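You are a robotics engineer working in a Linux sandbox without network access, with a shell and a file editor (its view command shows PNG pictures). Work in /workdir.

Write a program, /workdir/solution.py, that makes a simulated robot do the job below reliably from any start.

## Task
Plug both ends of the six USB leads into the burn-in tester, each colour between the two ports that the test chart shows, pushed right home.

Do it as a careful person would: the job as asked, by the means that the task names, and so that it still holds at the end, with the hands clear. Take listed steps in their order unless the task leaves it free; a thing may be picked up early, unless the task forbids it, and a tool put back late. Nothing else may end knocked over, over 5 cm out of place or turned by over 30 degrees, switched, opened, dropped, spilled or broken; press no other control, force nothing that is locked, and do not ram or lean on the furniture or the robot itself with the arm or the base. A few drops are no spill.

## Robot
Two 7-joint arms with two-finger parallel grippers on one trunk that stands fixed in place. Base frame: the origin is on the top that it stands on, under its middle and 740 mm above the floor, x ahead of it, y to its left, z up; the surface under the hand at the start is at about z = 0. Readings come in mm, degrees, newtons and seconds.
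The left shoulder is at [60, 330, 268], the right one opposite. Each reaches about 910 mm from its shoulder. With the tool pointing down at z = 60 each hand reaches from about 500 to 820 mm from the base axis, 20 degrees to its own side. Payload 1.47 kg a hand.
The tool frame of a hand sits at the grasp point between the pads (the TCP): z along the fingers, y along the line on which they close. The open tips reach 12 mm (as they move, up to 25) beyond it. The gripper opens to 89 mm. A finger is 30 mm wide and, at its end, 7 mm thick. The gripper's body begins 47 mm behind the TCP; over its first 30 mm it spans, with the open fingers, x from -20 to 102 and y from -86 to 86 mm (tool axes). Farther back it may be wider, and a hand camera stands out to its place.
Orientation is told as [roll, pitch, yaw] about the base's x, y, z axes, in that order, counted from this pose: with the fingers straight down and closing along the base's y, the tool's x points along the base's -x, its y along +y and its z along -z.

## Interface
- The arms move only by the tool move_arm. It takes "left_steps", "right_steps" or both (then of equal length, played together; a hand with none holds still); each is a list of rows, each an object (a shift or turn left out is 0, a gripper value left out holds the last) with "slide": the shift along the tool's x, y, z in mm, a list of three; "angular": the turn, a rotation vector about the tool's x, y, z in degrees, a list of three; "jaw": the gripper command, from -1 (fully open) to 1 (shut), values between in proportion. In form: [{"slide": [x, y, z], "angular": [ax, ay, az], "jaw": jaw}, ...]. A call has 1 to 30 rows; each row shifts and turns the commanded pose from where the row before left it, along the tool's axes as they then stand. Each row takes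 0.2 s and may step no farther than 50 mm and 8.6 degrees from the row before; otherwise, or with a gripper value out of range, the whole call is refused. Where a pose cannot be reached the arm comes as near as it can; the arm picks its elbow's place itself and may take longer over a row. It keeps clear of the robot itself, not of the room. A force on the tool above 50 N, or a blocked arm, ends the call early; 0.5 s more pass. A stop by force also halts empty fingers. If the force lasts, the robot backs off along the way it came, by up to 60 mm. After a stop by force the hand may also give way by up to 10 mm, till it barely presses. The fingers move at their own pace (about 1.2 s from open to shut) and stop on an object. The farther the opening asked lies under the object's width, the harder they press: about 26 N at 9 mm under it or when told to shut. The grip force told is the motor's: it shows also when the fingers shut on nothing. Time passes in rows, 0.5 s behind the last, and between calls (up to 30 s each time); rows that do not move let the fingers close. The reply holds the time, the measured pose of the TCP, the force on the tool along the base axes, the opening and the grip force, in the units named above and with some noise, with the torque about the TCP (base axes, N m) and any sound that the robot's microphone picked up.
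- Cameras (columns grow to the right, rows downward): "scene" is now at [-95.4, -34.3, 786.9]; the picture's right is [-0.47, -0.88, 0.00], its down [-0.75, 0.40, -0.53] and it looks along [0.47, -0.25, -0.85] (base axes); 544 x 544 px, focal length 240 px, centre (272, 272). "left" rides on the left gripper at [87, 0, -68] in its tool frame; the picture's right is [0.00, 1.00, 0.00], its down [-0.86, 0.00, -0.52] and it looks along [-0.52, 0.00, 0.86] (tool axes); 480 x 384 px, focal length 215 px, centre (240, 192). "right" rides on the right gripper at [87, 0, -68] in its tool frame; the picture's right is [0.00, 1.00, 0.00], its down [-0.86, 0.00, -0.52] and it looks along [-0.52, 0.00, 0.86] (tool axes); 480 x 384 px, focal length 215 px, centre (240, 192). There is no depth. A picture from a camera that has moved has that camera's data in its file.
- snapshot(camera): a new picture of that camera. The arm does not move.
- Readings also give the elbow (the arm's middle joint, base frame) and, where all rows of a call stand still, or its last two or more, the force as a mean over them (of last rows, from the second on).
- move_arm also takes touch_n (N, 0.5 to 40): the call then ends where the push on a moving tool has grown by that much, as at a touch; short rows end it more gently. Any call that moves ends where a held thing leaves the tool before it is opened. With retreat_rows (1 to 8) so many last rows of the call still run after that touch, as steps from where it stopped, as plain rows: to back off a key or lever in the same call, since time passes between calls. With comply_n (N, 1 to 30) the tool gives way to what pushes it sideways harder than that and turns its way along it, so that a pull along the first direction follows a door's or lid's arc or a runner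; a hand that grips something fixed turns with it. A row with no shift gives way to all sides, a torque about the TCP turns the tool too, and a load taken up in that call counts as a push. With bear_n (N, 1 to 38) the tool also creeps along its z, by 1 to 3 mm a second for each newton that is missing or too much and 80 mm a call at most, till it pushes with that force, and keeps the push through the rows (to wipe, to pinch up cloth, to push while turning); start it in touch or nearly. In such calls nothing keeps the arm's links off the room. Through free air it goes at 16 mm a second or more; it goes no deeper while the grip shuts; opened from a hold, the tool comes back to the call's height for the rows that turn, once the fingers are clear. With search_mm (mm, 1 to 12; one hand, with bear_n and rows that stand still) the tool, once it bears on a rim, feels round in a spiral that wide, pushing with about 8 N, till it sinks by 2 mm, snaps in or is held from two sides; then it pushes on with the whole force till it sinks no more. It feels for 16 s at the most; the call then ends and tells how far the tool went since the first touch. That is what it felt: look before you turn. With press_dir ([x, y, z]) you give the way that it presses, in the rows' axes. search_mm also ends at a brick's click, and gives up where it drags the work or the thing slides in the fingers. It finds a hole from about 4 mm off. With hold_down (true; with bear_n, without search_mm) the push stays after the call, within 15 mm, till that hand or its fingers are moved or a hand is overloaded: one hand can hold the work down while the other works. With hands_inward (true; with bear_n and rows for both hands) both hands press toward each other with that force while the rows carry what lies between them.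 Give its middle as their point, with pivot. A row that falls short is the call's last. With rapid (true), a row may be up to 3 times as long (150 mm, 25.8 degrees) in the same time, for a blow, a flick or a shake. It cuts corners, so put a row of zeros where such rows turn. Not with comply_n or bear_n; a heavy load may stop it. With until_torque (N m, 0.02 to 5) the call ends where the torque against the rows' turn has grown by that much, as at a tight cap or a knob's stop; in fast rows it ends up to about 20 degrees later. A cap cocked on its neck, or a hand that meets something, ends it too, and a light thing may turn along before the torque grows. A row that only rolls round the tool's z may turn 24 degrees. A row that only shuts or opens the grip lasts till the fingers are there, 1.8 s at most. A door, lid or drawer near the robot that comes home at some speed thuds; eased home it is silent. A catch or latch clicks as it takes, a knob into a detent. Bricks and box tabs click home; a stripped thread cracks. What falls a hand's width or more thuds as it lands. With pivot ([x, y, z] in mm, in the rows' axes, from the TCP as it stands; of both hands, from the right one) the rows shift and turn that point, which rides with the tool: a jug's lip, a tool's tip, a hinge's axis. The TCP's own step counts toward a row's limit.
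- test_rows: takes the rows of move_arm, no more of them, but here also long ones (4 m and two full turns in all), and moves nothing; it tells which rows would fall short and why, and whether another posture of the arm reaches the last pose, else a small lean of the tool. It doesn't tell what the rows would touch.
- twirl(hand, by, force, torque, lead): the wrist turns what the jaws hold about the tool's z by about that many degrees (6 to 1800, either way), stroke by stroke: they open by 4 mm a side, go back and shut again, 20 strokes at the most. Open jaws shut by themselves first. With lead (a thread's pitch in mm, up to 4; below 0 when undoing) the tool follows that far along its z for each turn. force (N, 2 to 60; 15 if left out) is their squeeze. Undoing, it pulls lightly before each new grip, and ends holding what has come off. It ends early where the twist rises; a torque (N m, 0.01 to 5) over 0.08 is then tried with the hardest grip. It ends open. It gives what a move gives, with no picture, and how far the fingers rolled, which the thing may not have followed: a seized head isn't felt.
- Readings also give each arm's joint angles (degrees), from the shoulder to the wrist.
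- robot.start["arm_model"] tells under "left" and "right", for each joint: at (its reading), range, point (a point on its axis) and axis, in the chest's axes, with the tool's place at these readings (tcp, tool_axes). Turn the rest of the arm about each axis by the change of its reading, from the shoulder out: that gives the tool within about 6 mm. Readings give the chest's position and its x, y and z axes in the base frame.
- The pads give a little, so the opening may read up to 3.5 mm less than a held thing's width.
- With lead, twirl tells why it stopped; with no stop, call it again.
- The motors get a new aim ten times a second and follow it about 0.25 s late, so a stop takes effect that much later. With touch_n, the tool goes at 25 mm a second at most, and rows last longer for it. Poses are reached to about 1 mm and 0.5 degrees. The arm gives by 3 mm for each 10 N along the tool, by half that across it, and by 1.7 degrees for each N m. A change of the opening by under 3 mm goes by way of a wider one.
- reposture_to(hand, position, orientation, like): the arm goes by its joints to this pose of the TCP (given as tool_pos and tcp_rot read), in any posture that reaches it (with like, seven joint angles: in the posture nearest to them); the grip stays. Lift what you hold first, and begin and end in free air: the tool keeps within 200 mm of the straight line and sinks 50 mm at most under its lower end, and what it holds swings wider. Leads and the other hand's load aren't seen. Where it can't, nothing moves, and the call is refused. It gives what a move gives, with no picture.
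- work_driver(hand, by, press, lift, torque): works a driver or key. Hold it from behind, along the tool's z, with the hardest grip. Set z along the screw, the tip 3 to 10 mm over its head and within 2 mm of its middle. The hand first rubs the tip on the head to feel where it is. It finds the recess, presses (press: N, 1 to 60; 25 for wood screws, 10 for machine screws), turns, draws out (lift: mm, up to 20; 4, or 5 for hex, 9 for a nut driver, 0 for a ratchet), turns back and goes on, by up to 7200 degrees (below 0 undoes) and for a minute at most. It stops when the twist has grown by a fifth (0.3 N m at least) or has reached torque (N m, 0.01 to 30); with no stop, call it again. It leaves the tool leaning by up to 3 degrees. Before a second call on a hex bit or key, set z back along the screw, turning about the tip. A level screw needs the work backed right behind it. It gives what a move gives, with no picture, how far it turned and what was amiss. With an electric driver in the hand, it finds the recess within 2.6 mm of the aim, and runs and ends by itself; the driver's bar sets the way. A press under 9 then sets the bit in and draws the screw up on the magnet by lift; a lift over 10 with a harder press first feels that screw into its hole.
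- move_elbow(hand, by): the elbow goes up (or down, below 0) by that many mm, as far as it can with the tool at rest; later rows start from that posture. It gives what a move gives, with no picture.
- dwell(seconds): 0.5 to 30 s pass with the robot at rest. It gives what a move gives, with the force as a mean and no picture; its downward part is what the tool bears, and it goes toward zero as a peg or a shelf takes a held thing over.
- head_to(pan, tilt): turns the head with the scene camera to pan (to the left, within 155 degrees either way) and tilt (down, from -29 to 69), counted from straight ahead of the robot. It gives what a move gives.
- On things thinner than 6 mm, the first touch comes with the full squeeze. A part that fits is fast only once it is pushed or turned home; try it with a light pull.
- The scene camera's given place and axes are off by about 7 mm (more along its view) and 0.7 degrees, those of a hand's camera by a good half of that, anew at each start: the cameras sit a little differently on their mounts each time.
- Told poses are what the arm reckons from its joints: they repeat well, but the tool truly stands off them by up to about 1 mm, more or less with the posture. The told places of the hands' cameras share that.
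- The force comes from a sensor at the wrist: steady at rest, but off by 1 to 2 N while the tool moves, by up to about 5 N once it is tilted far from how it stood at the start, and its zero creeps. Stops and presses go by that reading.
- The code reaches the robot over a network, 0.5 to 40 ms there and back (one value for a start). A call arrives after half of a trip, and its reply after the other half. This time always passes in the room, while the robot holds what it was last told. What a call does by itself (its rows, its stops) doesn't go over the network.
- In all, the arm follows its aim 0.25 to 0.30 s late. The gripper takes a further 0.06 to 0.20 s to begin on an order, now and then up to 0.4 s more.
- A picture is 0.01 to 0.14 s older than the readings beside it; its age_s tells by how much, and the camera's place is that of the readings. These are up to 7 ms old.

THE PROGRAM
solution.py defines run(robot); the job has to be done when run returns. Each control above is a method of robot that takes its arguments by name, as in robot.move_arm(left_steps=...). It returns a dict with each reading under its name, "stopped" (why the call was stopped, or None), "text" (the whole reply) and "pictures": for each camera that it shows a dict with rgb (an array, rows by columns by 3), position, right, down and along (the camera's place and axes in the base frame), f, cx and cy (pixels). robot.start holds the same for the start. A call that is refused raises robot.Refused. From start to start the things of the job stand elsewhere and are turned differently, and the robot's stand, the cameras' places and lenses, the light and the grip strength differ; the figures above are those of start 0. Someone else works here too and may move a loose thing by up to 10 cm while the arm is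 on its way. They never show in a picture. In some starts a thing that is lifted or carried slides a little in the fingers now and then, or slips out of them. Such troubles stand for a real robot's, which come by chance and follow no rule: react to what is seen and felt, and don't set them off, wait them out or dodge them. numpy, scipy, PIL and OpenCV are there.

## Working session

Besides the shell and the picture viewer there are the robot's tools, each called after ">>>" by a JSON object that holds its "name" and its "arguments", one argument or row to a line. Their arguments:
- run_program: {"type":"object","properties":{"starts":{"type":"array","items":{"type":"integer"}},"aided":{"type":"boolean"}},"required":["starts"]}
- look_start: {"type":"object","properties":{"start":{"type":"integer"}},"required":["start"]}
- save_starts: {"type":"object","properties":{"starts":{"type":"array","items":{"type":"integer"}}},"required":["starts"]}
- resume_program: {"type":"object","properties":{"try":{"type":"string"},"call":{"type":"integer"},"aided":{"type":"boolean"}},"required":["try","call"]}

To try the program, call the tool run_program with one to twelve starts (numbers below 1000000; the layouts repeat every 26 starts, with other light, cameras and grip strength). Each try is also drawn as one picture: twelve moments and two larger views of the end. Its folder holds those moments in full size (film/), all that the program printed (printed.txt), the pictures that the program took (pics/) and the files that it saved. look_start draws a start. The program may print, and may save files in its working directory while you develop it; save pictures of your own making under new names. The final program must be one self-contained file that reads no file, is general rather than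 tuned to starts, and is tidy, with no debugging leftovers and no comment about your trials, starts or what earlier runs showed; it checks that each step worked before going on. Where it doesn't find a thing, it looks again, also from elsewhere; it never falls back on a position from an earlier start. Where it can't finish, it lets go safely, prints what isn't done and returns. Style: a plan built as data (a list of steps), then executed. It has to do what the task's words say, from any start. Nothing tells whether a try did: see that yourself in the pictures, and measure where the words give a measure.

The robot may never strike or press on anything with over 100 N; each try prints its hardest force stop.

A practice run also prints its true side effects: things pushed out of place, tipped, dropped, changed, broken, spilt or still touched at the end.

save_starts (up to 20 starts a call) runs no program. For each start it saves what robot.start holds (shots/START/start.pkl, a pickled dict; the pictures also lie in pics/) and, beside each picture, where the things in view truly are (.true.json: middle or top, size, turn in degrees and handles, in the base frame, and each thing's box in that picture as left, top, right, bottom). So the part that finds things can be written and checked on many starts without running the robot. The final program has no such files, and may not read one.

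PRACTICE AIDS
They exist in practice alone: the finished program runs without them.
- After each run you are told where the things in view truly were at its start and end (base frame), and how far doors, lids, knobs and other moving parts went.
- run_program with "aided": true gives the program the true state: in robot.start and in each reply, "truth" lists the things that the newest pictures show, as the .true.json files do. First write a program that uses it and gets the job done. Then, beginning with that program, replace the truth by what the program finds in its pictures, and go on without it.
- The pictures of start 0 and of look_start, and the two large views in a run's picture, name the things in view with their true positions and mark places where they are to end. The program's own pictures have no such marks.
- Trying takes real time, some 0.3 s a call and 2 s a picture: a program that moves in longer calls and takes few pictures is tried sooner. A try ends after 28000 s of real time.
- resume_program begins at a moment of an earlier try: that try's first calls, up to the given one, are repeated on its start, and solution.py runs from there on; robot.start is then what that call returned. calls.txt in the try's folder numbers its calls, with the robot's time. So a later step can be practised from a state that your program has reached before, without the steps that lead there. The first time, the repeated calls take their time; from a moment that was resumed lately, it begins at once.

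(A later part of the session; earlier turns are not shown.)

View /workdir/tmp/b.png

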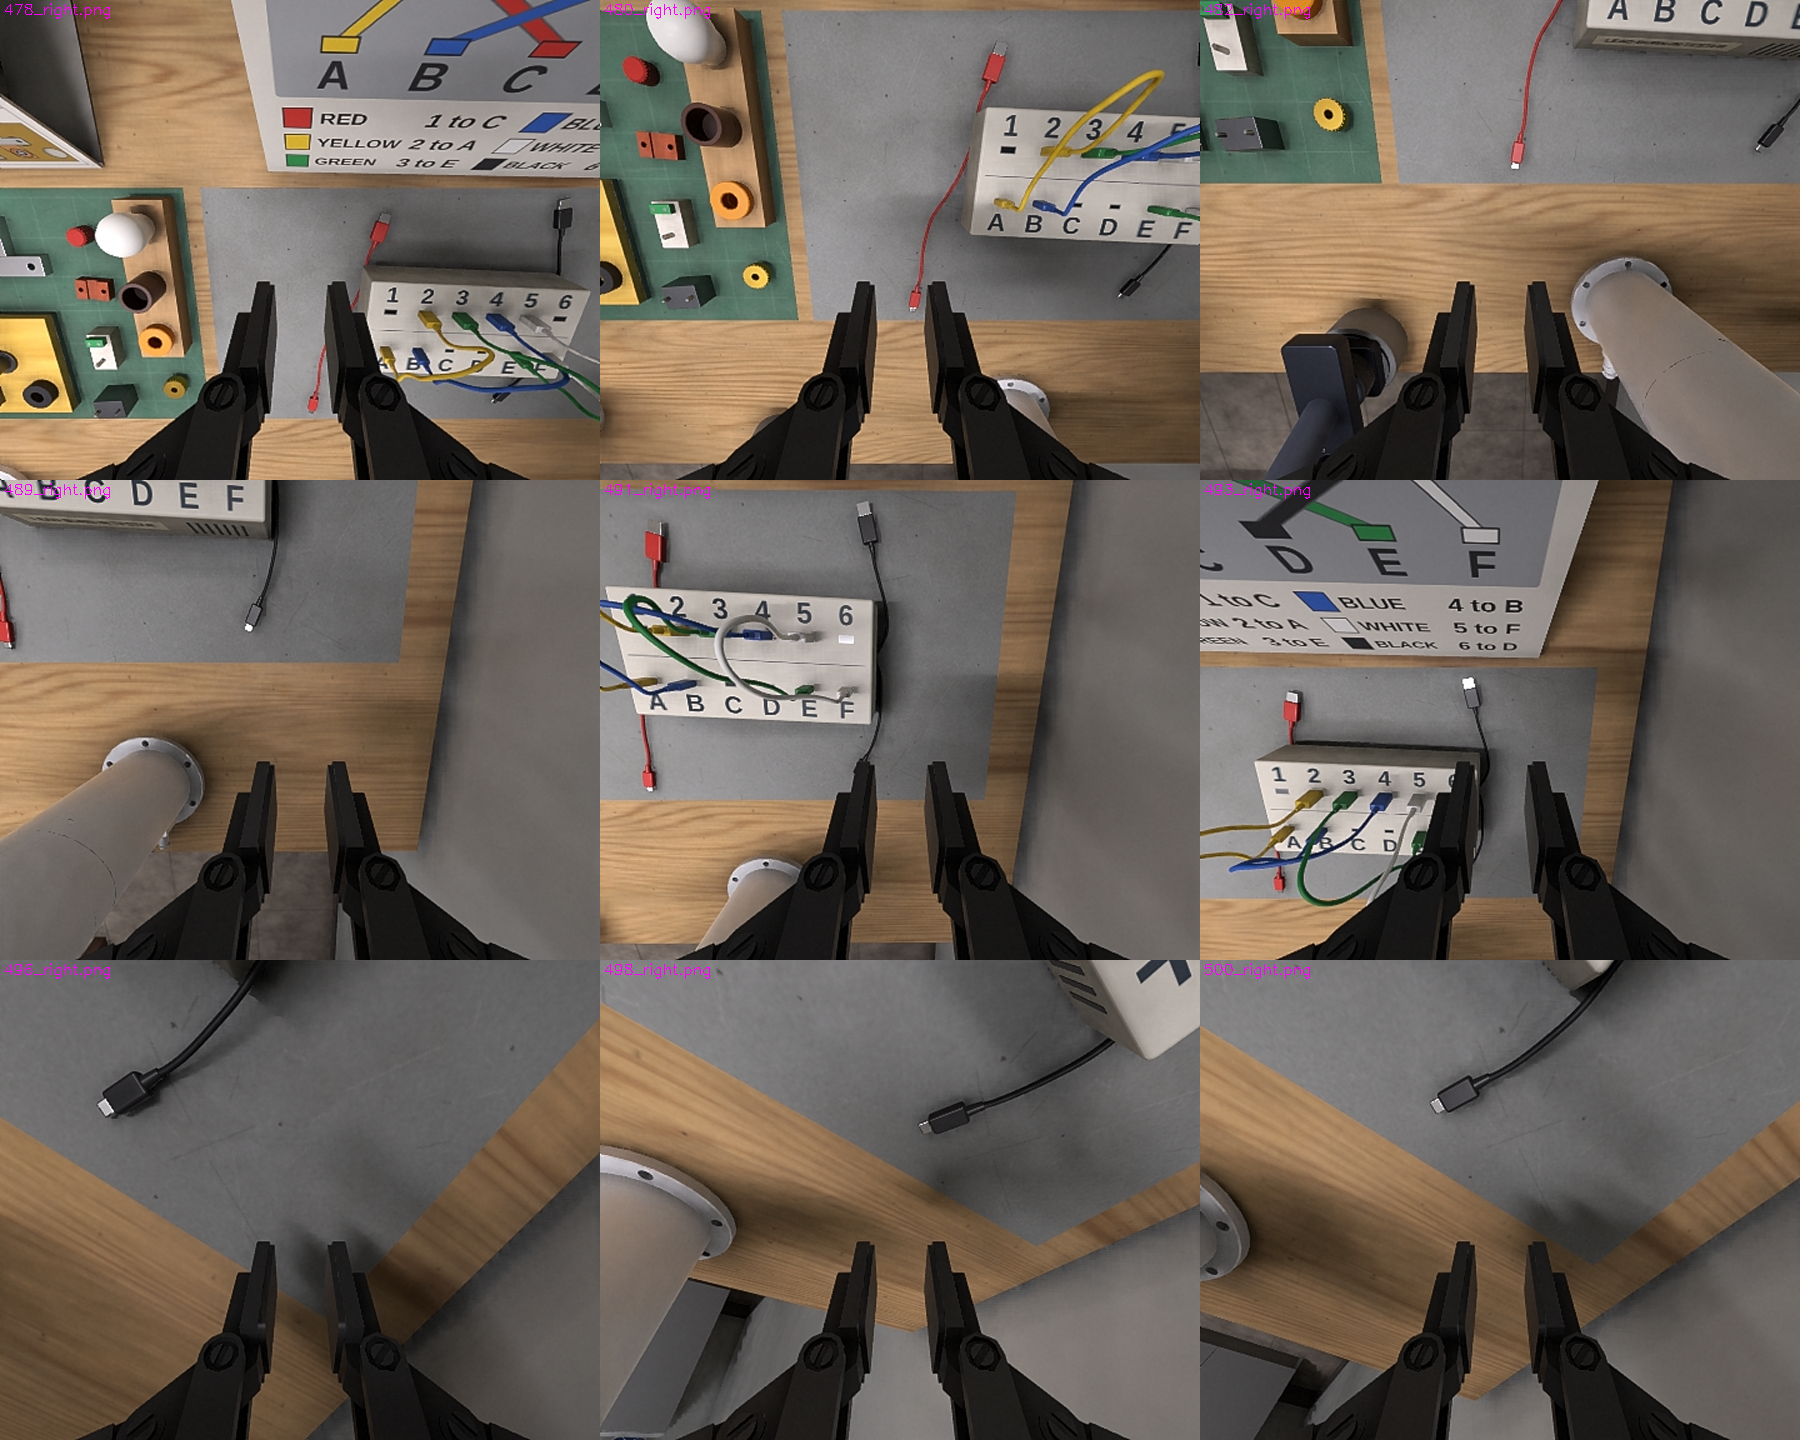

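View /workdir/tmp/ends053.png

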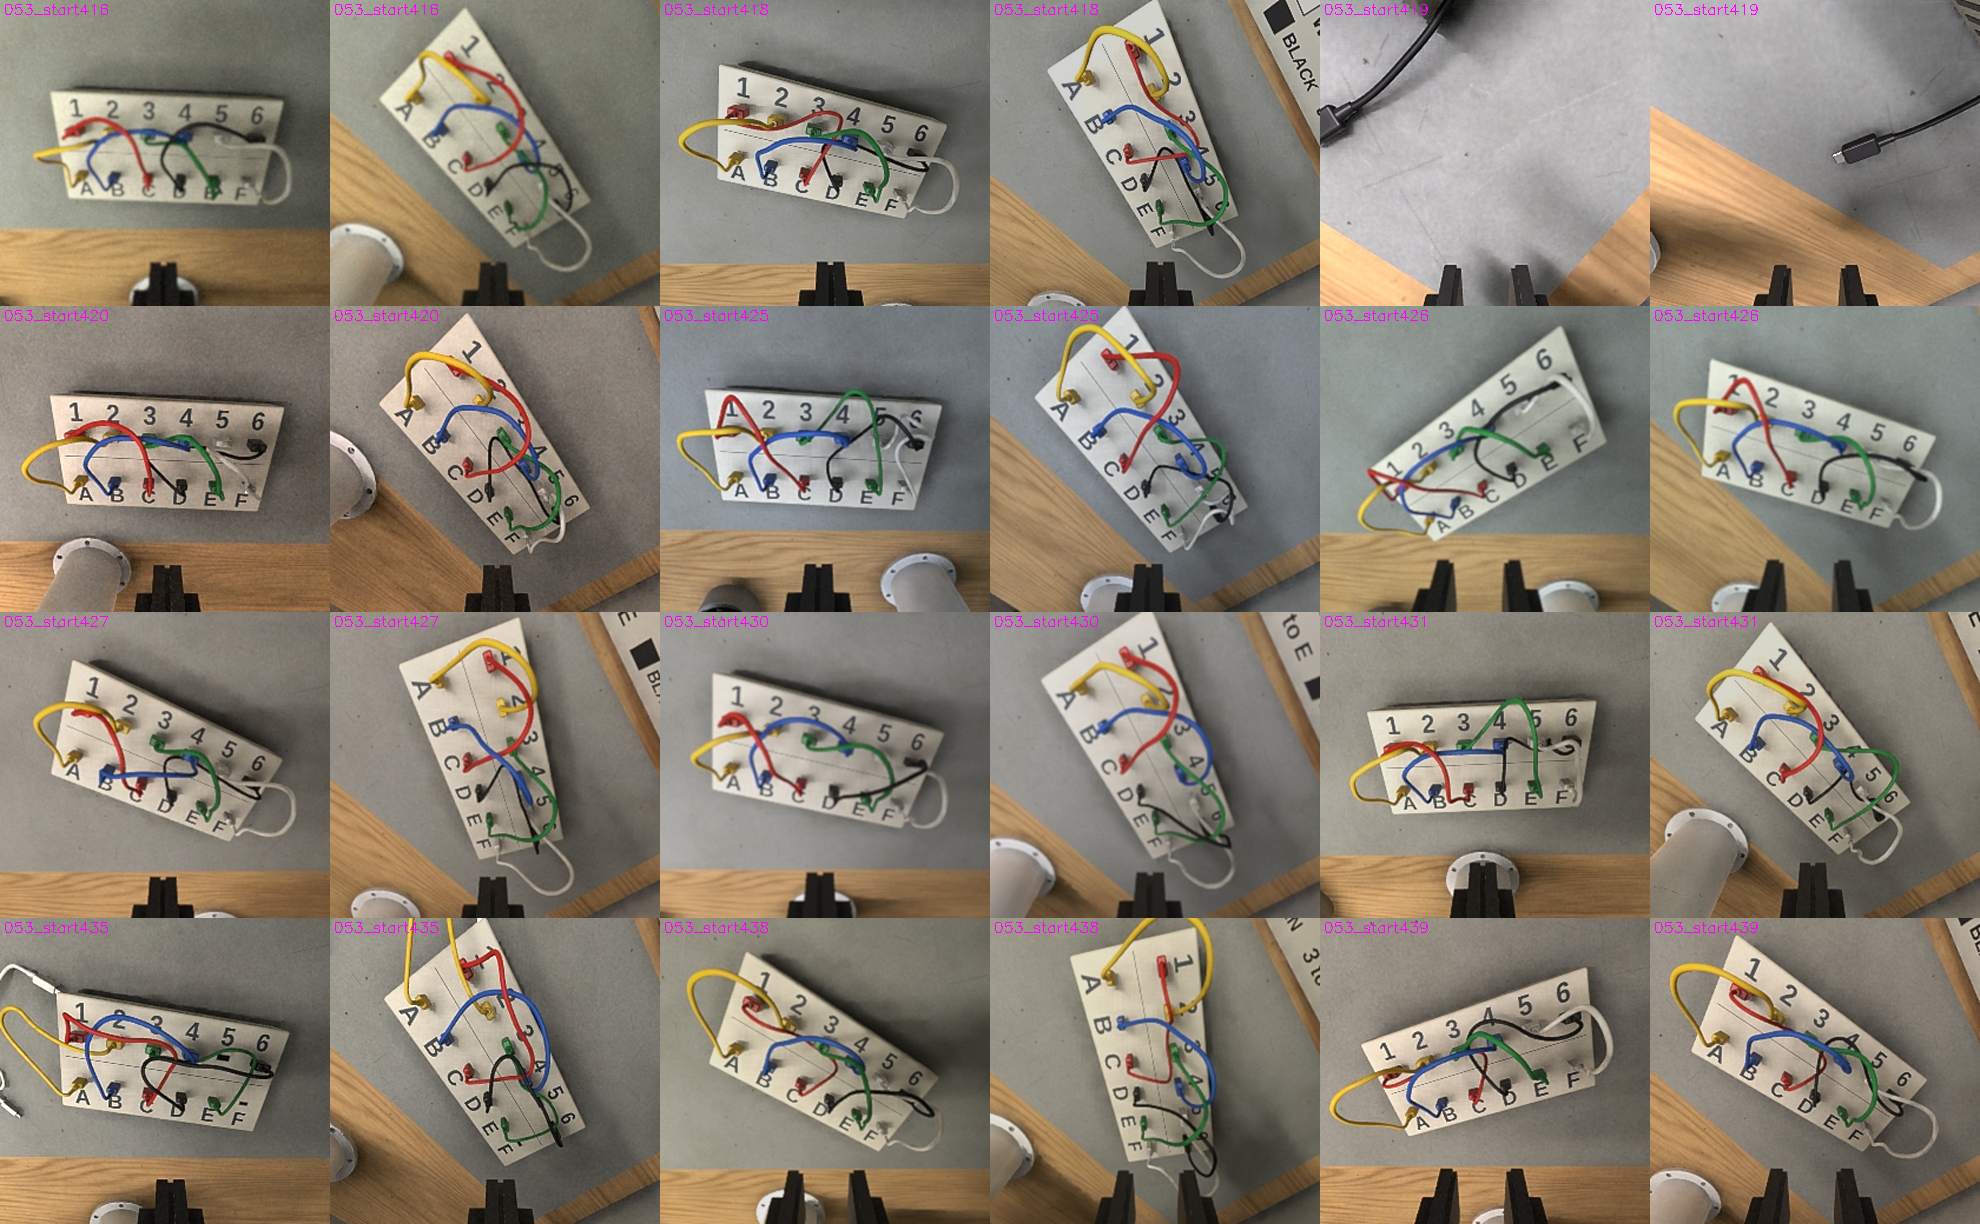

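```bash
cd /workdir && cat tt.sh; cat runs/050_start383/printed.txt | head -5; cat runs/050_start383/notes.txt | cut -c1-170 | head -24; grep -l "turned in the fingers" runs/04[4-9]*/printed.txt runs/05*/printed.txt | while read f; do n=${f#*start}; n=${n%/*}; echo $f L$((n%26)) $(grep "turned in the" $f | cut -c1-40 | tr '\n' ';'); done; for d in runs/0[3-5]*; do n=${d#*start}; if [ $((n%26)) = 19 ]; then echo $d $(head -2 $d/printed.txt | cut -c1-90); fi; done 2>/dev/null
```

```text
#!/bin/bash
# tt.sh RUN from to
awk -v a=$2 -v b=$3 '$1>=a && $1<=b' runs/$1/trace.txt | sed -E -e "s/^([0-9]+) [0-9.]+ .* (move_arm|reposture_to|dwell) /\1 \2 /; s/'position.*'like'/like/; s/'//g; s/([0-9])\.[0-9]+/\1/g; s/, /,/g; s/move_arm //; s/right_steps: /R/; s/left_steps: /L/; s/reposture_to/RP/; s/\{stops so far.*//" | cut -c1-${4:-170}
white lead: push the slim plug home: the slim plug turned in the fingers 273
white lead: unplug it: the lead is caught among the others 290
red lead: get the tester out of the way: there is no place for the tester 700
red lead: get the tester out of the way: there is no place for the tester 732
red lead: get the tester out of the way: there is no place for the tester 762
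felt [ 363.5 -407.6   50.5] [-0.2  0.3  0.2]
green lying 0.67 0.32 None [-0.  0.  1.]
clear 30
  plumb/askew 0.61 0.39 1
green hang 0.61 None [  1. -11.  -3.] 22
green take 2 30
green held None
green wide 3.5 12.5 ['snap'] [-0.1  0.3]
green held None
green slim -0.7 5.7 ['snap'] [-0.2 -5.5]
white lying 0.6 0.28 None [-0.  0.  1.]
clear 30
  plumb/askew 0.38 0.26 0
white hang 0.38 None [-1. -2.  3.] 9
white take 1 30
white held None
white wide 3.7 13.9 ['snap'] [ 3.9 -7.3]
white held None
white slim -1.6 14.9 [''] [-1.6 -2.1]
slide [-42.  90.   0.] [False  True] (20, 20, -15)
  [ 2. -0.] [0. 2.] [-1.  1.] [-20.  22.] 1.3  
  [-8. -9.] [-1. 14.] [6. 8.] [-22.  26.] 2.0  
  [-30. -32.] [-1. 16.] [5. 7.] [-20.  24.] 1.9  
  [-53. -55.] [-1. 15.] [5. 8.] [-19.  24.] 1.8  
runs/047_start279/printed.txt L19 green lead: push the slim plug home: the;yellow lead: push the slim plug home: th;
runs/048_start290/printed.txt L4 yellow lead: push the slim plug home: th;green lead: push the slim plug home: the;
runs/048_start300/printed.txt L14 yellow lead: push the slim plug home: th;
runs/048_start305/printed.txt L19 white lead: push the slim plug home: the;
runs/049_start305/printed.txt L19 white lead: push the slim plug home: the;
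runs/050_start383/printed.txt L19 white lead: push the slim plug home: the;
runs/051_start411/printed.txt L21 yellow lead: push the slim plug home: th;
runs/053_start435/printed.txt L19 white lead: push the slim plug home: the;yellow lead: push the slim plug home: th;
runs/036_start149 green lead: pick it up: the arm has no room for it 135 red lead: get the tester out of the way: there is no place for the tester 622
runs/041_start149
runs/042_start175 green lead: pick it up: the arm has no room for it 139 green lead: pick it up: the arm has no room for it 185
runs/044_start175 [ 0.2 -0.2 372. -412. 26. -91. ] (0, -12) 5 5 17.1 93.7 [-5.8 0.2 -0.9] [-0. -0.2 4.9] [ 7.4 -8. 364. -420.
runs/045_start227 blue lead: push the slim plug home: the slim plug does not go in 169 blue lead: bring the tester within reach: there is no place for the tester 178
runs/046_start253 white lead: pick it up: the arm has no room for it 259 white lead: pick it up: the arm has no room for it 303
runs/047_start279 green lead: pick it up: the arm has no room for it 143 green lead: push the slim plug home: the slim plug turned in the fingers 283
runs/048_start305 white lead: push the wide plug home: the fingers missed the wide plug 361 white lead: push the slim plug home: the slim plug turned in the fingers 429
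runs/048_start331 green lead: pick it up: the arm has no room for it 144
runs/049_start305 white lead: push the wide plug home: the fingers missed the wide plug 386 white lead: take the slim plug back: the arm has no room for it 432
runs/050_start357
runs/050_start383 white lead: push the slim plug home: the slim plug turned in the fingers 273 white lead: unplug it: the lead is caught among the others 290
runs/053_start435 white lead: push the slim plug home: the slim plug turned in the fingers black lead: get the tester out of the way: there is no place for the tester
```

```bash
cd /workdir && grep -n "def gap_to" -A8 src/p6a_leads.py; grep -n "def press" -B1 -A32 src/p3_arm.py; grep -n "def move" -A32 src/p3_arm.py | head -60; grep -n "def track_tester" -A22 src/p7_survey.py
```

```text
82:    def gap_to(self, tester):
83-        """How far it stays from the tester's outline; below 0 it lies under it."""
84-        return outline_distance(tester, self.path).min()
85-
86-    def lies_under(self, other):
87-        near = cdist(self.path, other.path) < 5
88-        return bool(near.any() and self.shown[near.any(1)].min() / np.median(self.shown + 0.05)
89-                    < other.shown[near.any(0)].min() / np.median(other.shown + 0.05))
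90-
107-
108:    def press(self, direction, newtons, rows=6, **options):
109-        """Bears in a direction with a force; the commanded pose is then unknown until `relax`."""
110-        stopped = self.note(self.robot.move_arm(right_steps=[{}] * rows, bear_n=newtons, press_dir=(direction @ self.pose.R).tolist(), **options))
111-        if stopped and "passed its limit" in stopped:
112-            self.give_up_move(stopped)
113-        return stopped
114-
115-    def relax(self, unloaded):
116-        """Gives way till the force is about what it was in free air."""
117-        for _ in range(5):
118-            push = self.force - unloaded
119-            if norm(push) < 3.5:
120-                break
121-            self.note(self.robot.move_arm(right_steps=[{"slide": (push * (0.12, 0.12, 0.27) @ self.pose.R).tolist()}, {}]))
122-        self.aim = self.pose
123-
124-    def grip(self, opening):
125-        if opening != self.asked_opening:
126-            self.note(self.robot.move_arm(right_steps=[jaw_row(opening)]))
127-        self.asked_opening = opening
128-        return self.opening
129-
130-    def rest(self, seconds=0.5):
131-        self.note(self.robot.dwell(seconds=seconds))
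132-
133-    def grade(self, *legs):
134-        return self.model.follow(self.posture[None], self.aim, legs, self.opening)[1][0]
135-
136-    def ways_out(self, pose, height):
137-        """Ways from a pose up into the open, well away from the robot and the wall."""
138-        base, high = self.model.base, raised(pose, height)
139-        out = np.maximum(pose.p, (150, self.room.wall_y + 200, 0)) * (1, 1, 0) - base
140-        for reach in ((310, 480), (380, 400)):
84:    def move(self, *waypoints, mm=35.0, degrees=8.0, touch=None, settle=0):
85-        """Goes straight through the waypoints at so many mm and degrees a row. Tells whether a touch ended it."""
86-        poses = subdivide(self.aim, waypoints, mm, degrees) + [waypoints[-1]] * settle
87-        options = {} if touch is None else {"touch_n": touch}
88-        self.trail = [*waypoints[-2::-1], self.aim, *self.trail][:12]
89-        for i in range(0, len(poses), 30):
90-            part = poses[i:i + 30]
91-            stopped = self.note(self.robot.move_arm(right_steps=rows_along(self.aim, part), **options))
92-            if stopped and "as much as was asked" in stopped:
93-                here = self.pose
94-                self.aim = min([self.aim] + subdivide(self.aim, part, 0.25, 0.25), key=lambda pose: np.hypot(*pose.gap(here)))
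95-                return True
96-            if stopped:
97-                self.give_up_move(stopped)
98-            self.aim = part[-1]
99-            far, angle = self.aim.gap(self.pose)
100-            if far > 6 + 0.4 * norm(self.force) or angle > 5:
101-                self.aim, self.balked = self.pose, self.balked[-9:] + [self.entry]
102-                raise FellShort("the arm fell short of its way")
103-        return False
104-
105-    def shift(self, by, **options):
106-        return self.move(self.aim.shifted(by), **options)
107-
108-    def press(self, direction, newtons, rows=6, **options):
109-        """Bears in a direction with a force; the commanded pose is then unknown until `relax`."""
110-        stopped = self.note(self.robot.move_arm(right_steps=[{}] * rows, bear_n=newtons, press_dir=(direction @ self.pose.R).tolist(), **options))
111-        if stopped and "passed its limit" in stopped:
112-            self.give_up_move(stopped)
113-        return stopped
114-
115-    def relax(self, unloaded):
116-        """Gives way till the force is about what it was in free air."""
--
344:    def move(self, *waypoints, mm=35.0):
345-        poses = subdivide(self.aim, waypoints, mm, 7) + [waypoints[-1]]
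346-        for i in range(0, len(poses), 30):
347-            self._note(self.robot.move_arm(left_steps=self.rows(poses[i:i + 30])), poses[i:i + 30][-1])
348-
349:    def move_with_right(self, pose, waypoints, mm=18.0):
350-        """Goes to a pose while the right hand goes through its waypoints."""
351-        arm = self.arm
352-        right = subdivide(arm.aim, waypoints, mm, 7)
353-        left = [self.aim.part_way(pose, (k + 1) / len(right)) for k in range(len(right))]
354-        for i in range(0, len(right), 30):
355-            reply = self.robot.move_arm(left_steps=self.rows(left[i:i + 30]), right_steps=rows_along(arm.aim, right[i:i + 30]))
356-            arm.aim = read_pose(reply, "right") if reply["stopped"] else right[i:i + 30][-1]
357-            self._note(reply, left[i:i + 30][-1])
358-
359-    def grip(self, opening):
360-        self._note(self.robot.move_arm(left_steps=[jaw_row(opening)]), self.aim)
361-        return self.opening
362-
363-    def swing(self, pose):
364-        """Goes to a pose by the joints, which also sets the elbow upright."""
365-        self._note(self.robot.reposture_to(hand="left", **pose_arguments(pose @ self.GRIP), like=np.degrees(self.posture(pose)).tolist()), pose)
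366-
367-    def arc(self, *postures):
368-        """The poses that the hand passes when the joints turn evenly from each posture to the next."""
369-        line = np.concatenate([np.linspace(a, b, 5)[1:] for a, b in zip(postures, postures[1:])])
144:    def track_tester(self, views, tolerance):
145-        """Checks in pictures that the tester stands where it did, and follows it if not. Tells whether it has moved."""
146-        known = self.room.tester
147-        tester, _, agree = fit_tester(views, known)
148-        if agree < 6:
149-            nearest = min(views, key=lambda view: norm(view.pose.p - known.p))
150-            rough, _ = search_tester(nearest, known.p, 110, heading(known.R[:, 0]) + np.arange(-30, 31, 3))
151-            tester, _, agree = fit_tester(views, by_labels(views, rough))
152-        moved = agree >= 6 and norm(tester.out([(-95, 0, 0), (95, 0, 0)]) - known.out([(-95, 0, 0), (95, 0, 0)])).max() > tolerance
153-        self.room.tester = tester if moved else known
154-        if self.room.tester.gap(known)[0] > 48:    # someone else has given it a new place
155-            self.home = self.home.shifted(tester.p - known.p)
156-        return moved
157-
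158-    def check_tester(self):
159-        """Measures anew where the tester stands."""
160-        for reach in (20, 170):
161-            known, views = self.room.tester, []
162-            for facings in ((0, 20, -20), (50, 80, 30), (-50, -80, -30)):
163-                try:
164-                    views += self.photograph([sight(known.p, far, facing, slant)] for far in (220, 300, 360) for facing in facings for slant in (-15, -30))
165-                except NoWay:
166-                    continue
```

```bash
cd /workdir && awk '$1>=262 && $1<=274' runs/050_start383/trace.txt | cut -c1-520; echo; for r in 047_start279 048_start290 048_start300 048_start305 049_start305; do grep "turned in the" runs/$r/printed.txt | while read l; do n=${l##* }; echo "== $r $l"; awk -v a=$((n-7)) -v b=$n '$1>=a && $1<=b' runs/$r/trace.txt | grep -e bear_n -e touch_n | sed -E 's/^([0-9]+) [0-9.]+ .* move_arm /\1 /' | cut -c1-420; done; done
```

```text
262 454.5 white lead: take the slim plug back move_arm {'left_steps': 15} -> [350.3, -459.0, 281.4] [0.0, -20.0, -160.8] q [48, -32, -51, 123, -29, 98, -12] F [-0.3, 0.3, 0.6] w 12.5 L [274.1, -34.3, 510.2] [0.0, -0.5, 3.3] 24.0 [60, -44, 4, 160, 10, -26, -96]   
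263 456.7 white lead: take the slim plug back reposture_to {'position': [471.5, 429.5, 510.0], 'orientation': [-90.0, 0.0, 105.0], 'like': [-14.3, -43.7, 3.2, 159.9, 6.8, -26.3, -93.9]} -> [350.3, -459.2, 281.4] [0.0, -20.0, -160.8] q [48, -32, -51, 123, -29, 98, -12] F [-0.2, 0.7, 0.5] w 12.5 L [471.5, 430.3, 510.0] [-2.0, -0.4, -0.2] 24.0 [-15, -44, 3, 160, 6, -26, -93]   
264 459.9 white lead: take the slim plug back move_arm {'right_steps': 13} -> [320.5, -501.0, 121.9] [-0.2, 14.5, 178.2] q [21, -61, -67, 163, -61, 55, 7] F [-0.6, -0.3, 0.6] w 12.5   
265 461.6 white lead: push the slim plug home move_arm {'right_steps': 6} -> [329.0, -501.2, 98.3] [-0.2, 14.5, 178.2] q [25, -56, -73, 162, -66, 49, 9] F [-0.41, -0.43, 0.6] w 12.5   
267 463.3 white lead: push the slim plug home move_arm {'right_steps': 6, 'touch_n': 4.0} -> [329.7, -501.0, 94.8] [-0.2, 14.5, 178.2] q [26, -56, -74, 162, -66, 48, 10] F [-0.6, 0.2, 1.6] w 12.5  stopped in row 5 (right hand): the force on the tool changed by as much as was asked; the commanded pose now lies on the row's line, as far along as the tool got 
268 476.8 white lead: push the slim plug home move_arm {'right_steps': 3, 'bear_n': 12.0, 'search_mm': 5.0} -> [332.1, -499.4, 79.6] [-0.8, 13.4, 178.2] q [28, -51, -78, 162, -67, 44, 10] F [-0.26, 0.59, 8.2] w 12.5  stopped in row 3 (right hand): it sank and bears again, or is held from two sides; the commanded pose is now the measured one {'the right tool went since the first touch': [2.1, 1.8, -15.1]}
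269 478.6 white lead: push the slim plug home move_arm {'right_steps': 6, 'bear_n': 22.0} -> [332.3, -500.0, 78.6] [-1.2, 13.1, 178.2] q [29, -51, -78, 161, -66, 44, 10] F [-7.05, 1.46, 19.93] w 12.5   
270 479.5 white lead: push the slim plug home move_arm {'right_steps': 2} -> [332.1, -500.0, 79.2] [-1.1, 13.3, 178.2] q [28, -51, -78, 162, -66, 44, 10] F [-2.6, -0.1, 7.9] w 12.5   
271 480.5 white lead: push the slim plug home move_arm {'right_steps': 2} -> [331.8, -499.8, 79.3] [-1.0, 13.5, 178.1] q [28, -51, -78, 162, -66, 44, 10] F [-0.2, -0.6, 4.5] w 12.5   
272 481.4 white lead: push the slim plug home move_arm {'right_steps': 2} -> [331.0, -499.6, 79.5] [-1.0, 13.4, 178.1] q [28, -51, -77, 162, -66, 44, 10] F [0.3, -1.3, 1.1] w 12.5   
273 482.8 white lead: push the slim plug home move_arm {'right_steps': 4} -> [331.2, -499.0, 97.7] [-1.0, 13.4, 178.2] q [26, -53, -72, 162, -62, 47, 8] F [-0.2, -0.6, 0.8] w 12.5   
274 483.9 white lead: draw the right hand off move_arm {'right_steps': 1} -> [331.3, -499.4, 97.6] [-0.9, 13.5, 178.2] q [26, -53, -72, 162, -62, 47, 8] F [-0.44, -0.3, 0.5] w 24.3   

== 047_start279 green lead: push the slim plug home: the slim plug turned in the fingers 283
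277 {'right_steps': 5, 'touch_n': 4.0} -> [317.4, -469.3, 94.8] [-0.3, 14.9, 179.3] q [25, -69, -73, 167, -73, 59, 15] F [0.2, -0.7, 0.7] w 12.5  stopped in row 4 (right hand): the force on the tool changed by as much as was asked; the commanded pose now lies on the row's line, as far along as the tool got 
278 {'right_steps': 3, 'bear_n': 12.0, 'search_mm': 5.0} -> [322.7, -467.7, 81.5] [-0.8, 23.8, -177.5] q [19, -70, -83, 171, -83, 48, 8] F [0.15, 0.15, 7.33] w 12.5  stopped in row 3 (right hand): it sank and bears again, or is held from two sides; the commanded pose is now the measured one {'the right tool went since the first touch': [4.9, 1.6, -13.0]}
279 {'right_steps': 6, 'bear_n': 22.0} -> [323.1, -467.6, 74.5] [-0.7, 24.6, -177.3] q [19, -69, -86, 171, -86, 45, 8] F [-4.7, 0.91, 15.61] w 12.5   
== 047_start279 yellow lead: push the slim plug home: the slim plug turned in the fingers 548
544 {'right_steps': 5, 'touch_n': 4.0} -> [307.7, -295.1, 95.3] [-0.1, 15.2, -176.9] q [62, -95, -70, 176, -83, 87, 55] F [0.8, -0.5, -1.1] w 12.5  stopped in row 4 (right hand): the force on the tool changed by as much as was asked; the commanded pose now lies on the row's line, as far along as the tool got 
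545 {'right_steps': 3, 'bear_n': 12.0, 'search_mm': 5.0} -> [315.6, -303.9, 82.6] [1.9, 21.7, -179.9] q [50, -79, -70, 181, -90, 67, 57] F [1.2, -2.06, 5.97] w 12.5  stopped in row 3 (right hand): it sank and bears again, or is held from two sides; the commanded pose is now the measured one {'the right tool went since the first touch': [7.6, -8.4, -12.3]}
546 {'right_steps': 6, 'bear_n': 22.0} -> [315.7, -305.9, 74.9] [2.0, 22.1, 179.5] q [49, -77, -73, 182, -94, 66, 58] F [-7.42, -1.75, 15.21] w 12.5   
== 048_start290 yellow lead: push the slim plug home: the slim plug turned in the fingers 391
387 {'right_steps': 5, 'touch_n': 4.0} -> [224.6, -353.5, 91.9] [0.3, -5.1, 174.8] q [49, -98, -65, 174, -62, 104, 49] F [-0.9, 0.0, 0.4] w 12.5  stopped in row 4 (right hand): the force on the tool changed by as much as was asked; the commanded pose now lies on the row's line, as far along as the tool got {'stops so far': 1}
388 {'right_steps': 3, 'bear_n': 12.0, 'search_mm': 5.0} -> [226.6, -350.2, 84.4] [1.0, -5.1, 174.3] q [48, -93, -66, 175, -63, 100, 49] F [-0.2, -1.84, 7.11] w 12.5  stopped in row 3 (right hand): it sank and bears again, or is held from two sides; the commanded pose is now the measured one {'the right tool went since the first touch': [1.6, 3.5, -7.2], 'stops so far': 1}
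389 {'right_steps': 6, 'bear_n': 22.0} -> [226.5, -349.1, 76.7] [1.1, -4.9, 174.3] q [47, -93, -68, 176, -65, 98, 49] F [-1.06, -1.62, 13.14] w 12.8   {'stops so far': 1}
== 048_start290 green lead: push the slim plug home: the slim plug turned in the fingers 744
740 {'right_steps': 6, 'touch_n': 4.0} -> [263.4, -513.1, 86.6] [-0.1, 14.6, -178.4] q [4, -61, -71, 170, -64, 50, -10] F [-2.0, 1.2, -0.8] w 12.5   {'stops so far': 1}
741 {'right_steps': 6, 'bear_n': 22.0} -> [261.3, -513.7, 79.4] [-0.1, 14.8, -178.4] q [4, -60, -73, 170, -65, 49, -10] F [-8.45, 4.74, 16.22] w 12.5   {'stops so far': 1}
== 048_start300 yellow lead: push the slim plug home: the slim plug turned in the fingers 319
314 {'right_steps': 6, 'touch_n': 4.0} -> [367.6, -243.6, 87.0] [0.3, 14.9, -178.0] q [13, -22, 4, 170, -8, 17, 22] F [-0.3, 0.0, -0.5] w 12.3   
315 {'right_steps': 6, 'bear_n': 22.0} -> [371.7, -243.1, 78.2] [0.2, 15.5, -178.1] q [11, -18, 6, 170, -10, 14, 24] F [-2.17, -3.28, 14.06] w 12.3   
== 048_start305 white lead: push the slim plug home: the slim plug turned in the fingers 429
423 {'right_steps': 5, 'touch_n': 4.0} -> [295.8, -498.1, 94.8] [-0.2, 15.0, 179.2] q [24, -95, -78, 166, -82, 83, 11] F [0.4, 0.2, 1.4] w 12.4  stopped in row 4 (right hand): the force on the tool changed by as much as was asked; the commanded pose now lies on the row's line, as far along as the tool got 
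424 {'right_steps': 3, 'bear_n': 12.0, 'search_mm': 5.0} -> [301.0, -499.3, 79.2] [-0.4, 14.0, 179.2] q [26, -90, -81, 165, -84, 79, 12] F [0.5, 1.05, 7.76] w 12.4  stopped in row 3 (right hand): it sank and bears again, or is held from two sides; the commanded pose is now the measured one {'the right tool went since the first touch': [5.1, -1.2, -15.0]}
425 {'right_steps': 6, 'bear_n': 22.0} -> [300.6, -499.7, 78.1] [-0.7, 14.0, 179.1] q [26, -90, -82, 165, -84, 78, 12] F [-3.47, 1.31, 18.94] w 12.4   
== 049_start305 white lead: push the slim plug home: the slim plug turned in the fingers 464
458 {'right_steps': 6, 'touch_n': 4.0} -> [322.3, -497.8, 93.6] [0.3, 15.3, -179.4] q [27, -71, -77, 163, -75, 61, 11] F [-0.1, 0.0, 0.8] w 12.4  stopped in row 5 (right hand): the force on the tool changed by as much as was asked; the commanded pose now lies on the row's line, as far along as the tool got 
459 {'right_steps': 3, 'bear_n': 12.0, 'search_mm': 1.5} -> [324.2, -497.7, 85.6] [-0.5, 16.5, -179.1] q [27, -71, -80, 164, -77, 58, 10] F [1.05, 1.93, 7.42] w 12.8  stopped in row 3 (right hand): it sank and bears again, or is held from two sides; the commanded pose is now the measured one {'the right tool went since the first touch': [1.8, 0.0, -8.0]}
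460 {'right_steps': 3, 'bear_n': 20.0} -> [324.6, -498.4, 78.6] [-0.8, 16.4, -179.1] q [28, -70, -82, 163, -79, 57, 10] F [-3.91, 0.55, 12.13] w 12.8   
```

```bash
cd /workdir && for d in runs/0[3-5]*; do n=${d#*start}; n=${n%%_*}; if [ $((n%26)) = 3 ]; then echo $d; head -3 $d/printed.txt | cut -c1-90; grep -e "^slide" -e lying $d/notes.txt | cut -c1-50 | tr '\n' ';'; echo; fi; done 2>/dev/null; grep -c "pick it up: the lead is caught" runs/0[3-5]*/printed.txt | grep -v ":0"; grep -n "wanted_gap" tmp/src_050/p8c* runs/049_start305/solution.py runs/048_start305/solution.py | head; ls runs | grep ^050 | sed 's/.*start//' | awk '{printf "%s(L%d) ", $1, $1%26}'; cat t_400.py | head -40; grep -n "def bridged" -A22 src/p6a_leads.py; grep -n "def outline_distance" -A8 src/p*.py
```

```text
runs/031_start107
yellow lead: give it to the left hand: the arm has no room for it 303
black lead: pick it up: the lead is caught 352
white lying 0.66 [0.8 0.1 2.5] t90;blue lying 0.66 [-0.3 -1.1  1.8] t90;green lying 0.67 [ 1.5 -0.3  2.4] t90;yellow lying 0.64 [ 0.3 -0.9  2.2] t90;black lying 0.66 [ 0.1 -0.4  1.5] t85;yellow lying 0.54 [0.3 0.2 1.6] t64;slide [ 2. 45.  0.] [False  True] (27, 20, -15);black lying 0.52 [-0.   0.1  2.1] t80;slide [-19. -60.  -0.] [ True False] (27, 20, -15);red lying 0.74 [ 0.8 -0.3  2.4] t90;
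runs/032_start3

runs/034_start107
white lying 0.65 0.34 [1.1 0.1 2.5] t90 [-0.  0.  ;blue lying 0.64 0.39 [ 0.1 -1.3  2.3] t90 [0. 0. 1;green lying 0.7 0.33 [ 0.9 -0.3  2.3] t90 [-0.  0.;yellow lying 0.63 0.35 [ 0.2 -0.8  1.9] t90 [-0. -;black lying 0.55 0.39 [-0.5  0.5  1.3] t76 [-0.2 -;slide [-16. -45.   0.] [ True False] (27, 20, -30);red lying 0.71 0.36 [ 1.1 -0.4  1.8] t90 [-0. -0. ;slide [14. 39.  1.] [False False] (27, 20, -30);
runs/042_start159
black lead: pick it up: the lead is caught 426
white lying 0.65 0.33 [ 0.4 -0.1  2.4] t90 [-0.  0;blue lying 0.64 0.37 [0.1 0.7 2.4] t90 [0. 0. 1.];green lying 0.67 0.3 [ 0.5 -0.5  2.5] t90 [0. 0. 1;yellow lying 0.63 0.33 [-0.4  0.3  2.3] t90 [-0.  ;black lying 0.64 0.37 [0.3 0.7 2.5] t89 [-0.  0.  ;slide [-13.  45.   0.] [False  True] (20, 20, -15);black lying 0.53 0.37 [0.4 0.6 1.7] t84 [-0.  0.  ;slide [-18. -60.  -1.] [ True False] (20, 20, -15);red lying 0.68 0.38 [ 0.6 -0.1  1.1] t90 [0. 0. 1.;slide [31. 16.  0.] [False False] (20, 20, -15);
runs/046_start237
  STOP 560 move_arm stopped in row 8 (right hand): the held thing left the tool; the comma
yellow lead: pick it up: the arm was stopped (stopped in row 8 (right hand): the held thin
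black lead: pick it up: the lead is caught 639
white lying 0.64 0.37 None [-0.  0.  1.];blue lying 0.64 0.41 None [-0.  0.  1.];green lying 0.7 0.34 None [0. 0. 1.];yellow lying 0.65 0.35 None [-0.  0.  1.];slide [-16. -30.   0.] [ True False] (20, 20, -15);red lying 0.7 0.35 None [0. 0. 1.];yellow lying 0.65 0.37 None [-0.  0.  1.];black lying 0.58 0.39 None [-0. -0.  1.];slide [ 2. 45.  0.] [False  True] (20, 20, -15);black lying 0.57 0.37 None [-0.2  0.   1. ];slide [ 22. -16.   2.] [False False] (20, 20, -15);
runs/050_start341
white lying 0.64 0.34 None [-0.  0.  1.];blue lying 0.65 0.36 None [-0.  0.  1.];green lying 0.71 0.33 None [0. 0. 1.];yellow lying 0.66 0.36 None [-0.  0.  1.];black lying 0.57 0.31 None [-0.1 -0.   1. ];slide [ -2. -60.   0.] [ True False] (20, 4, -15);red lying 0.71 0.35 None [-0.  0.  1.];slide [ 2. 61.  1.] [False False] (20, 4, -15);
runs/052_start1017
black lying 0.6 0.4 [0.6 0.1 1.5] t87 [-0.  0.  1.;
runs/053_start419
black lead: pick it up: the arm was stopped (stopped in row 1: the simulation cannot go on

runs/031_start107/printed.txt:1
runs/035_start113/printed.txt:1
runs/042_start159/printed.txt:1
runs/046_start237/printed.txt:1
runs/047_start264/printed.txt:1
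runs/048_start290/printed.txt:2
runs/048_start295/printed.txt:1
runs/048_start316/printed.txt:1
tmp/src_050/p8c_plugging.py:70:        self.wanted_gap = 0    # between the lead and the tester
tmp/src_050/p8c_plugging.py:100:            self.wanted_gap = 10.0
tmp/src_050/p8c_plugging.py:213:            if clear > 20 and (gaps > np.array([self.wanted_gap + 15, 28]) - 12 * (self.setbacks > 3)).all():
tmp/src_050/p8c_plugging.py:239:            if self.gap_to(self.room.tester) > self.wanted_gap and self.ports_in_reach(self.room):
runs/049_start305/solution.py:2009:        self.wanted_gap = -2   # between the lead and the tester
runs/049_start305/solution.py:2039:            self.wanted_gap = 10.0
runs/049_start305/solution.py:2152:            if clear > 20 and (gaps > np.array([self.wanted_gap + 15, 28]) - 12 * (self.setbacks > 3)).all():
runs/049_start305/solution.py:2178:            if self.gap_to(self.room.tester) > self.wanted_gap and self.ports_in_reach(self.room):
runs/049_start305/solution.py:2489:        covered = gap <= works[colour].wanted_gap
runs/048_start305/solution.py:2002:        self.wanted_gap = -2   # between the lead and the tester
338(L0) 341(L3) 342(L4) 346(L8) 347(L9) 352(L14) 353(L15) 356(L18) 357(L19) 364(L0) 368(L4) 383(L19) import json,glob
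from solution import *
def pv(f):
    d=json.load(open(f[:-3]+'json')); d['rgb']=cv2.imread(f)[...,::-1]; d['position']=np.array(d['position']); v=View(d); v.free[335:]=0; v.free[212:,205:270]=0; return v
if __name__=='__main__':
    F=sorted(glob.glob('runs/051_start400/pics/*right.png'))
    mat=find_mat([pv(f) for f in glob.glob('runs/051_start400/pics/000*png')]); print(mat)
    v=pv(F[1]); T,s=search_tester(v,mat,170,range(-150,-29,3)); print(T.p,heading(T.R[:,0]),s)
    for h in range(-66,-50,1):
        T2,s=search_tester(v,mat,170,[h]); print(h,T.into(T2.p),round(s,3))
    V=[pv(f) for f in F[2:9]]
    for k in (-38,0,38):
        t,m=T@Pose(k*X),np.zeros(6)
        for _ in range(2): t,m,a=fit_tester(V,t,m)
        print(k,t.p,heading(t.R[:,0]),m,a)
        for w in V: w.pose=w.told
157:def bridged(path, tester):
158-    """A lead's way made straight where it runs by the tester, whose shadow looks like a black cable."""
159-    index = np.arange(LEAD_POINTS)
160-    kept = (outline_distance(tester, path) > 26) | (np.minimum(index, index[::-1]) < 4)
161-    return np.column_stack([np.interp(index, index[kept], values) for values in path[kept].T])
162-
163-
164-def fit_ends(evidence, path):
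165-    """Fits the slim plug to a way's start and the wide one to its end. Gives the way between them and their merit."""
166-    rough, merits = Lead(evened(path), None), 0.0
167-    for kind in END:
168-        start = rough.plug(kind)
169-        places = start.out(grid(np.arange(-10, 17, 2.0), (-2, 0, 2)).reshape(-1, 3))
170-        pose, merit = climb(plug_merit(evidence, kind, 0.1), kind, places, np.tile(start.R, (len(places), 1, 1)), ((3, 8, 1.4, 1.7), (2, 8, 0.8, 1.0)))
171-        middle, rear = pose.out(np.outer((-0.5, -1), kind.body[0] * X)) * (1, 1, 0) + path[0] * Z
172-        if merit > 0.35:
173-            path = np.r_[np.linspace(middle, rear, 6), path[np.argmin(norm(path[:30] - rear)) + 2:]]
174-        path, merits = path[::-1], merits + max(merit, 0.2)
175-    return evened(path), merits
176-
177-
178-def find_leads(views, colours, tint, room, before, decoys):
179-    """The loose leads of some colours, from pictures of the whole bench.
src/p6a_leads.py:55:def outline_distance(tester, points):
src/p6a_leads.py-56-    return box_distance(tester.into(points)[..., :2], -TESTER_SIZE[:2] / 2, TESTER_SIZE[:2] / 2)
src/p6a_leads.py-57-
src/p6a_leads.py-58-
src/p6a_leads.py-59-LEAD_POINTS = 69    # about 4 mm apart
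src/p6a_leads.py-60-END = {SLIM: 0, WIDE: LEAD_POINTS - 1}
src/p6a_leads.py-61-
src/p6a_leads.py-62-
src/p6a_leads.py-63-@dataclass
```

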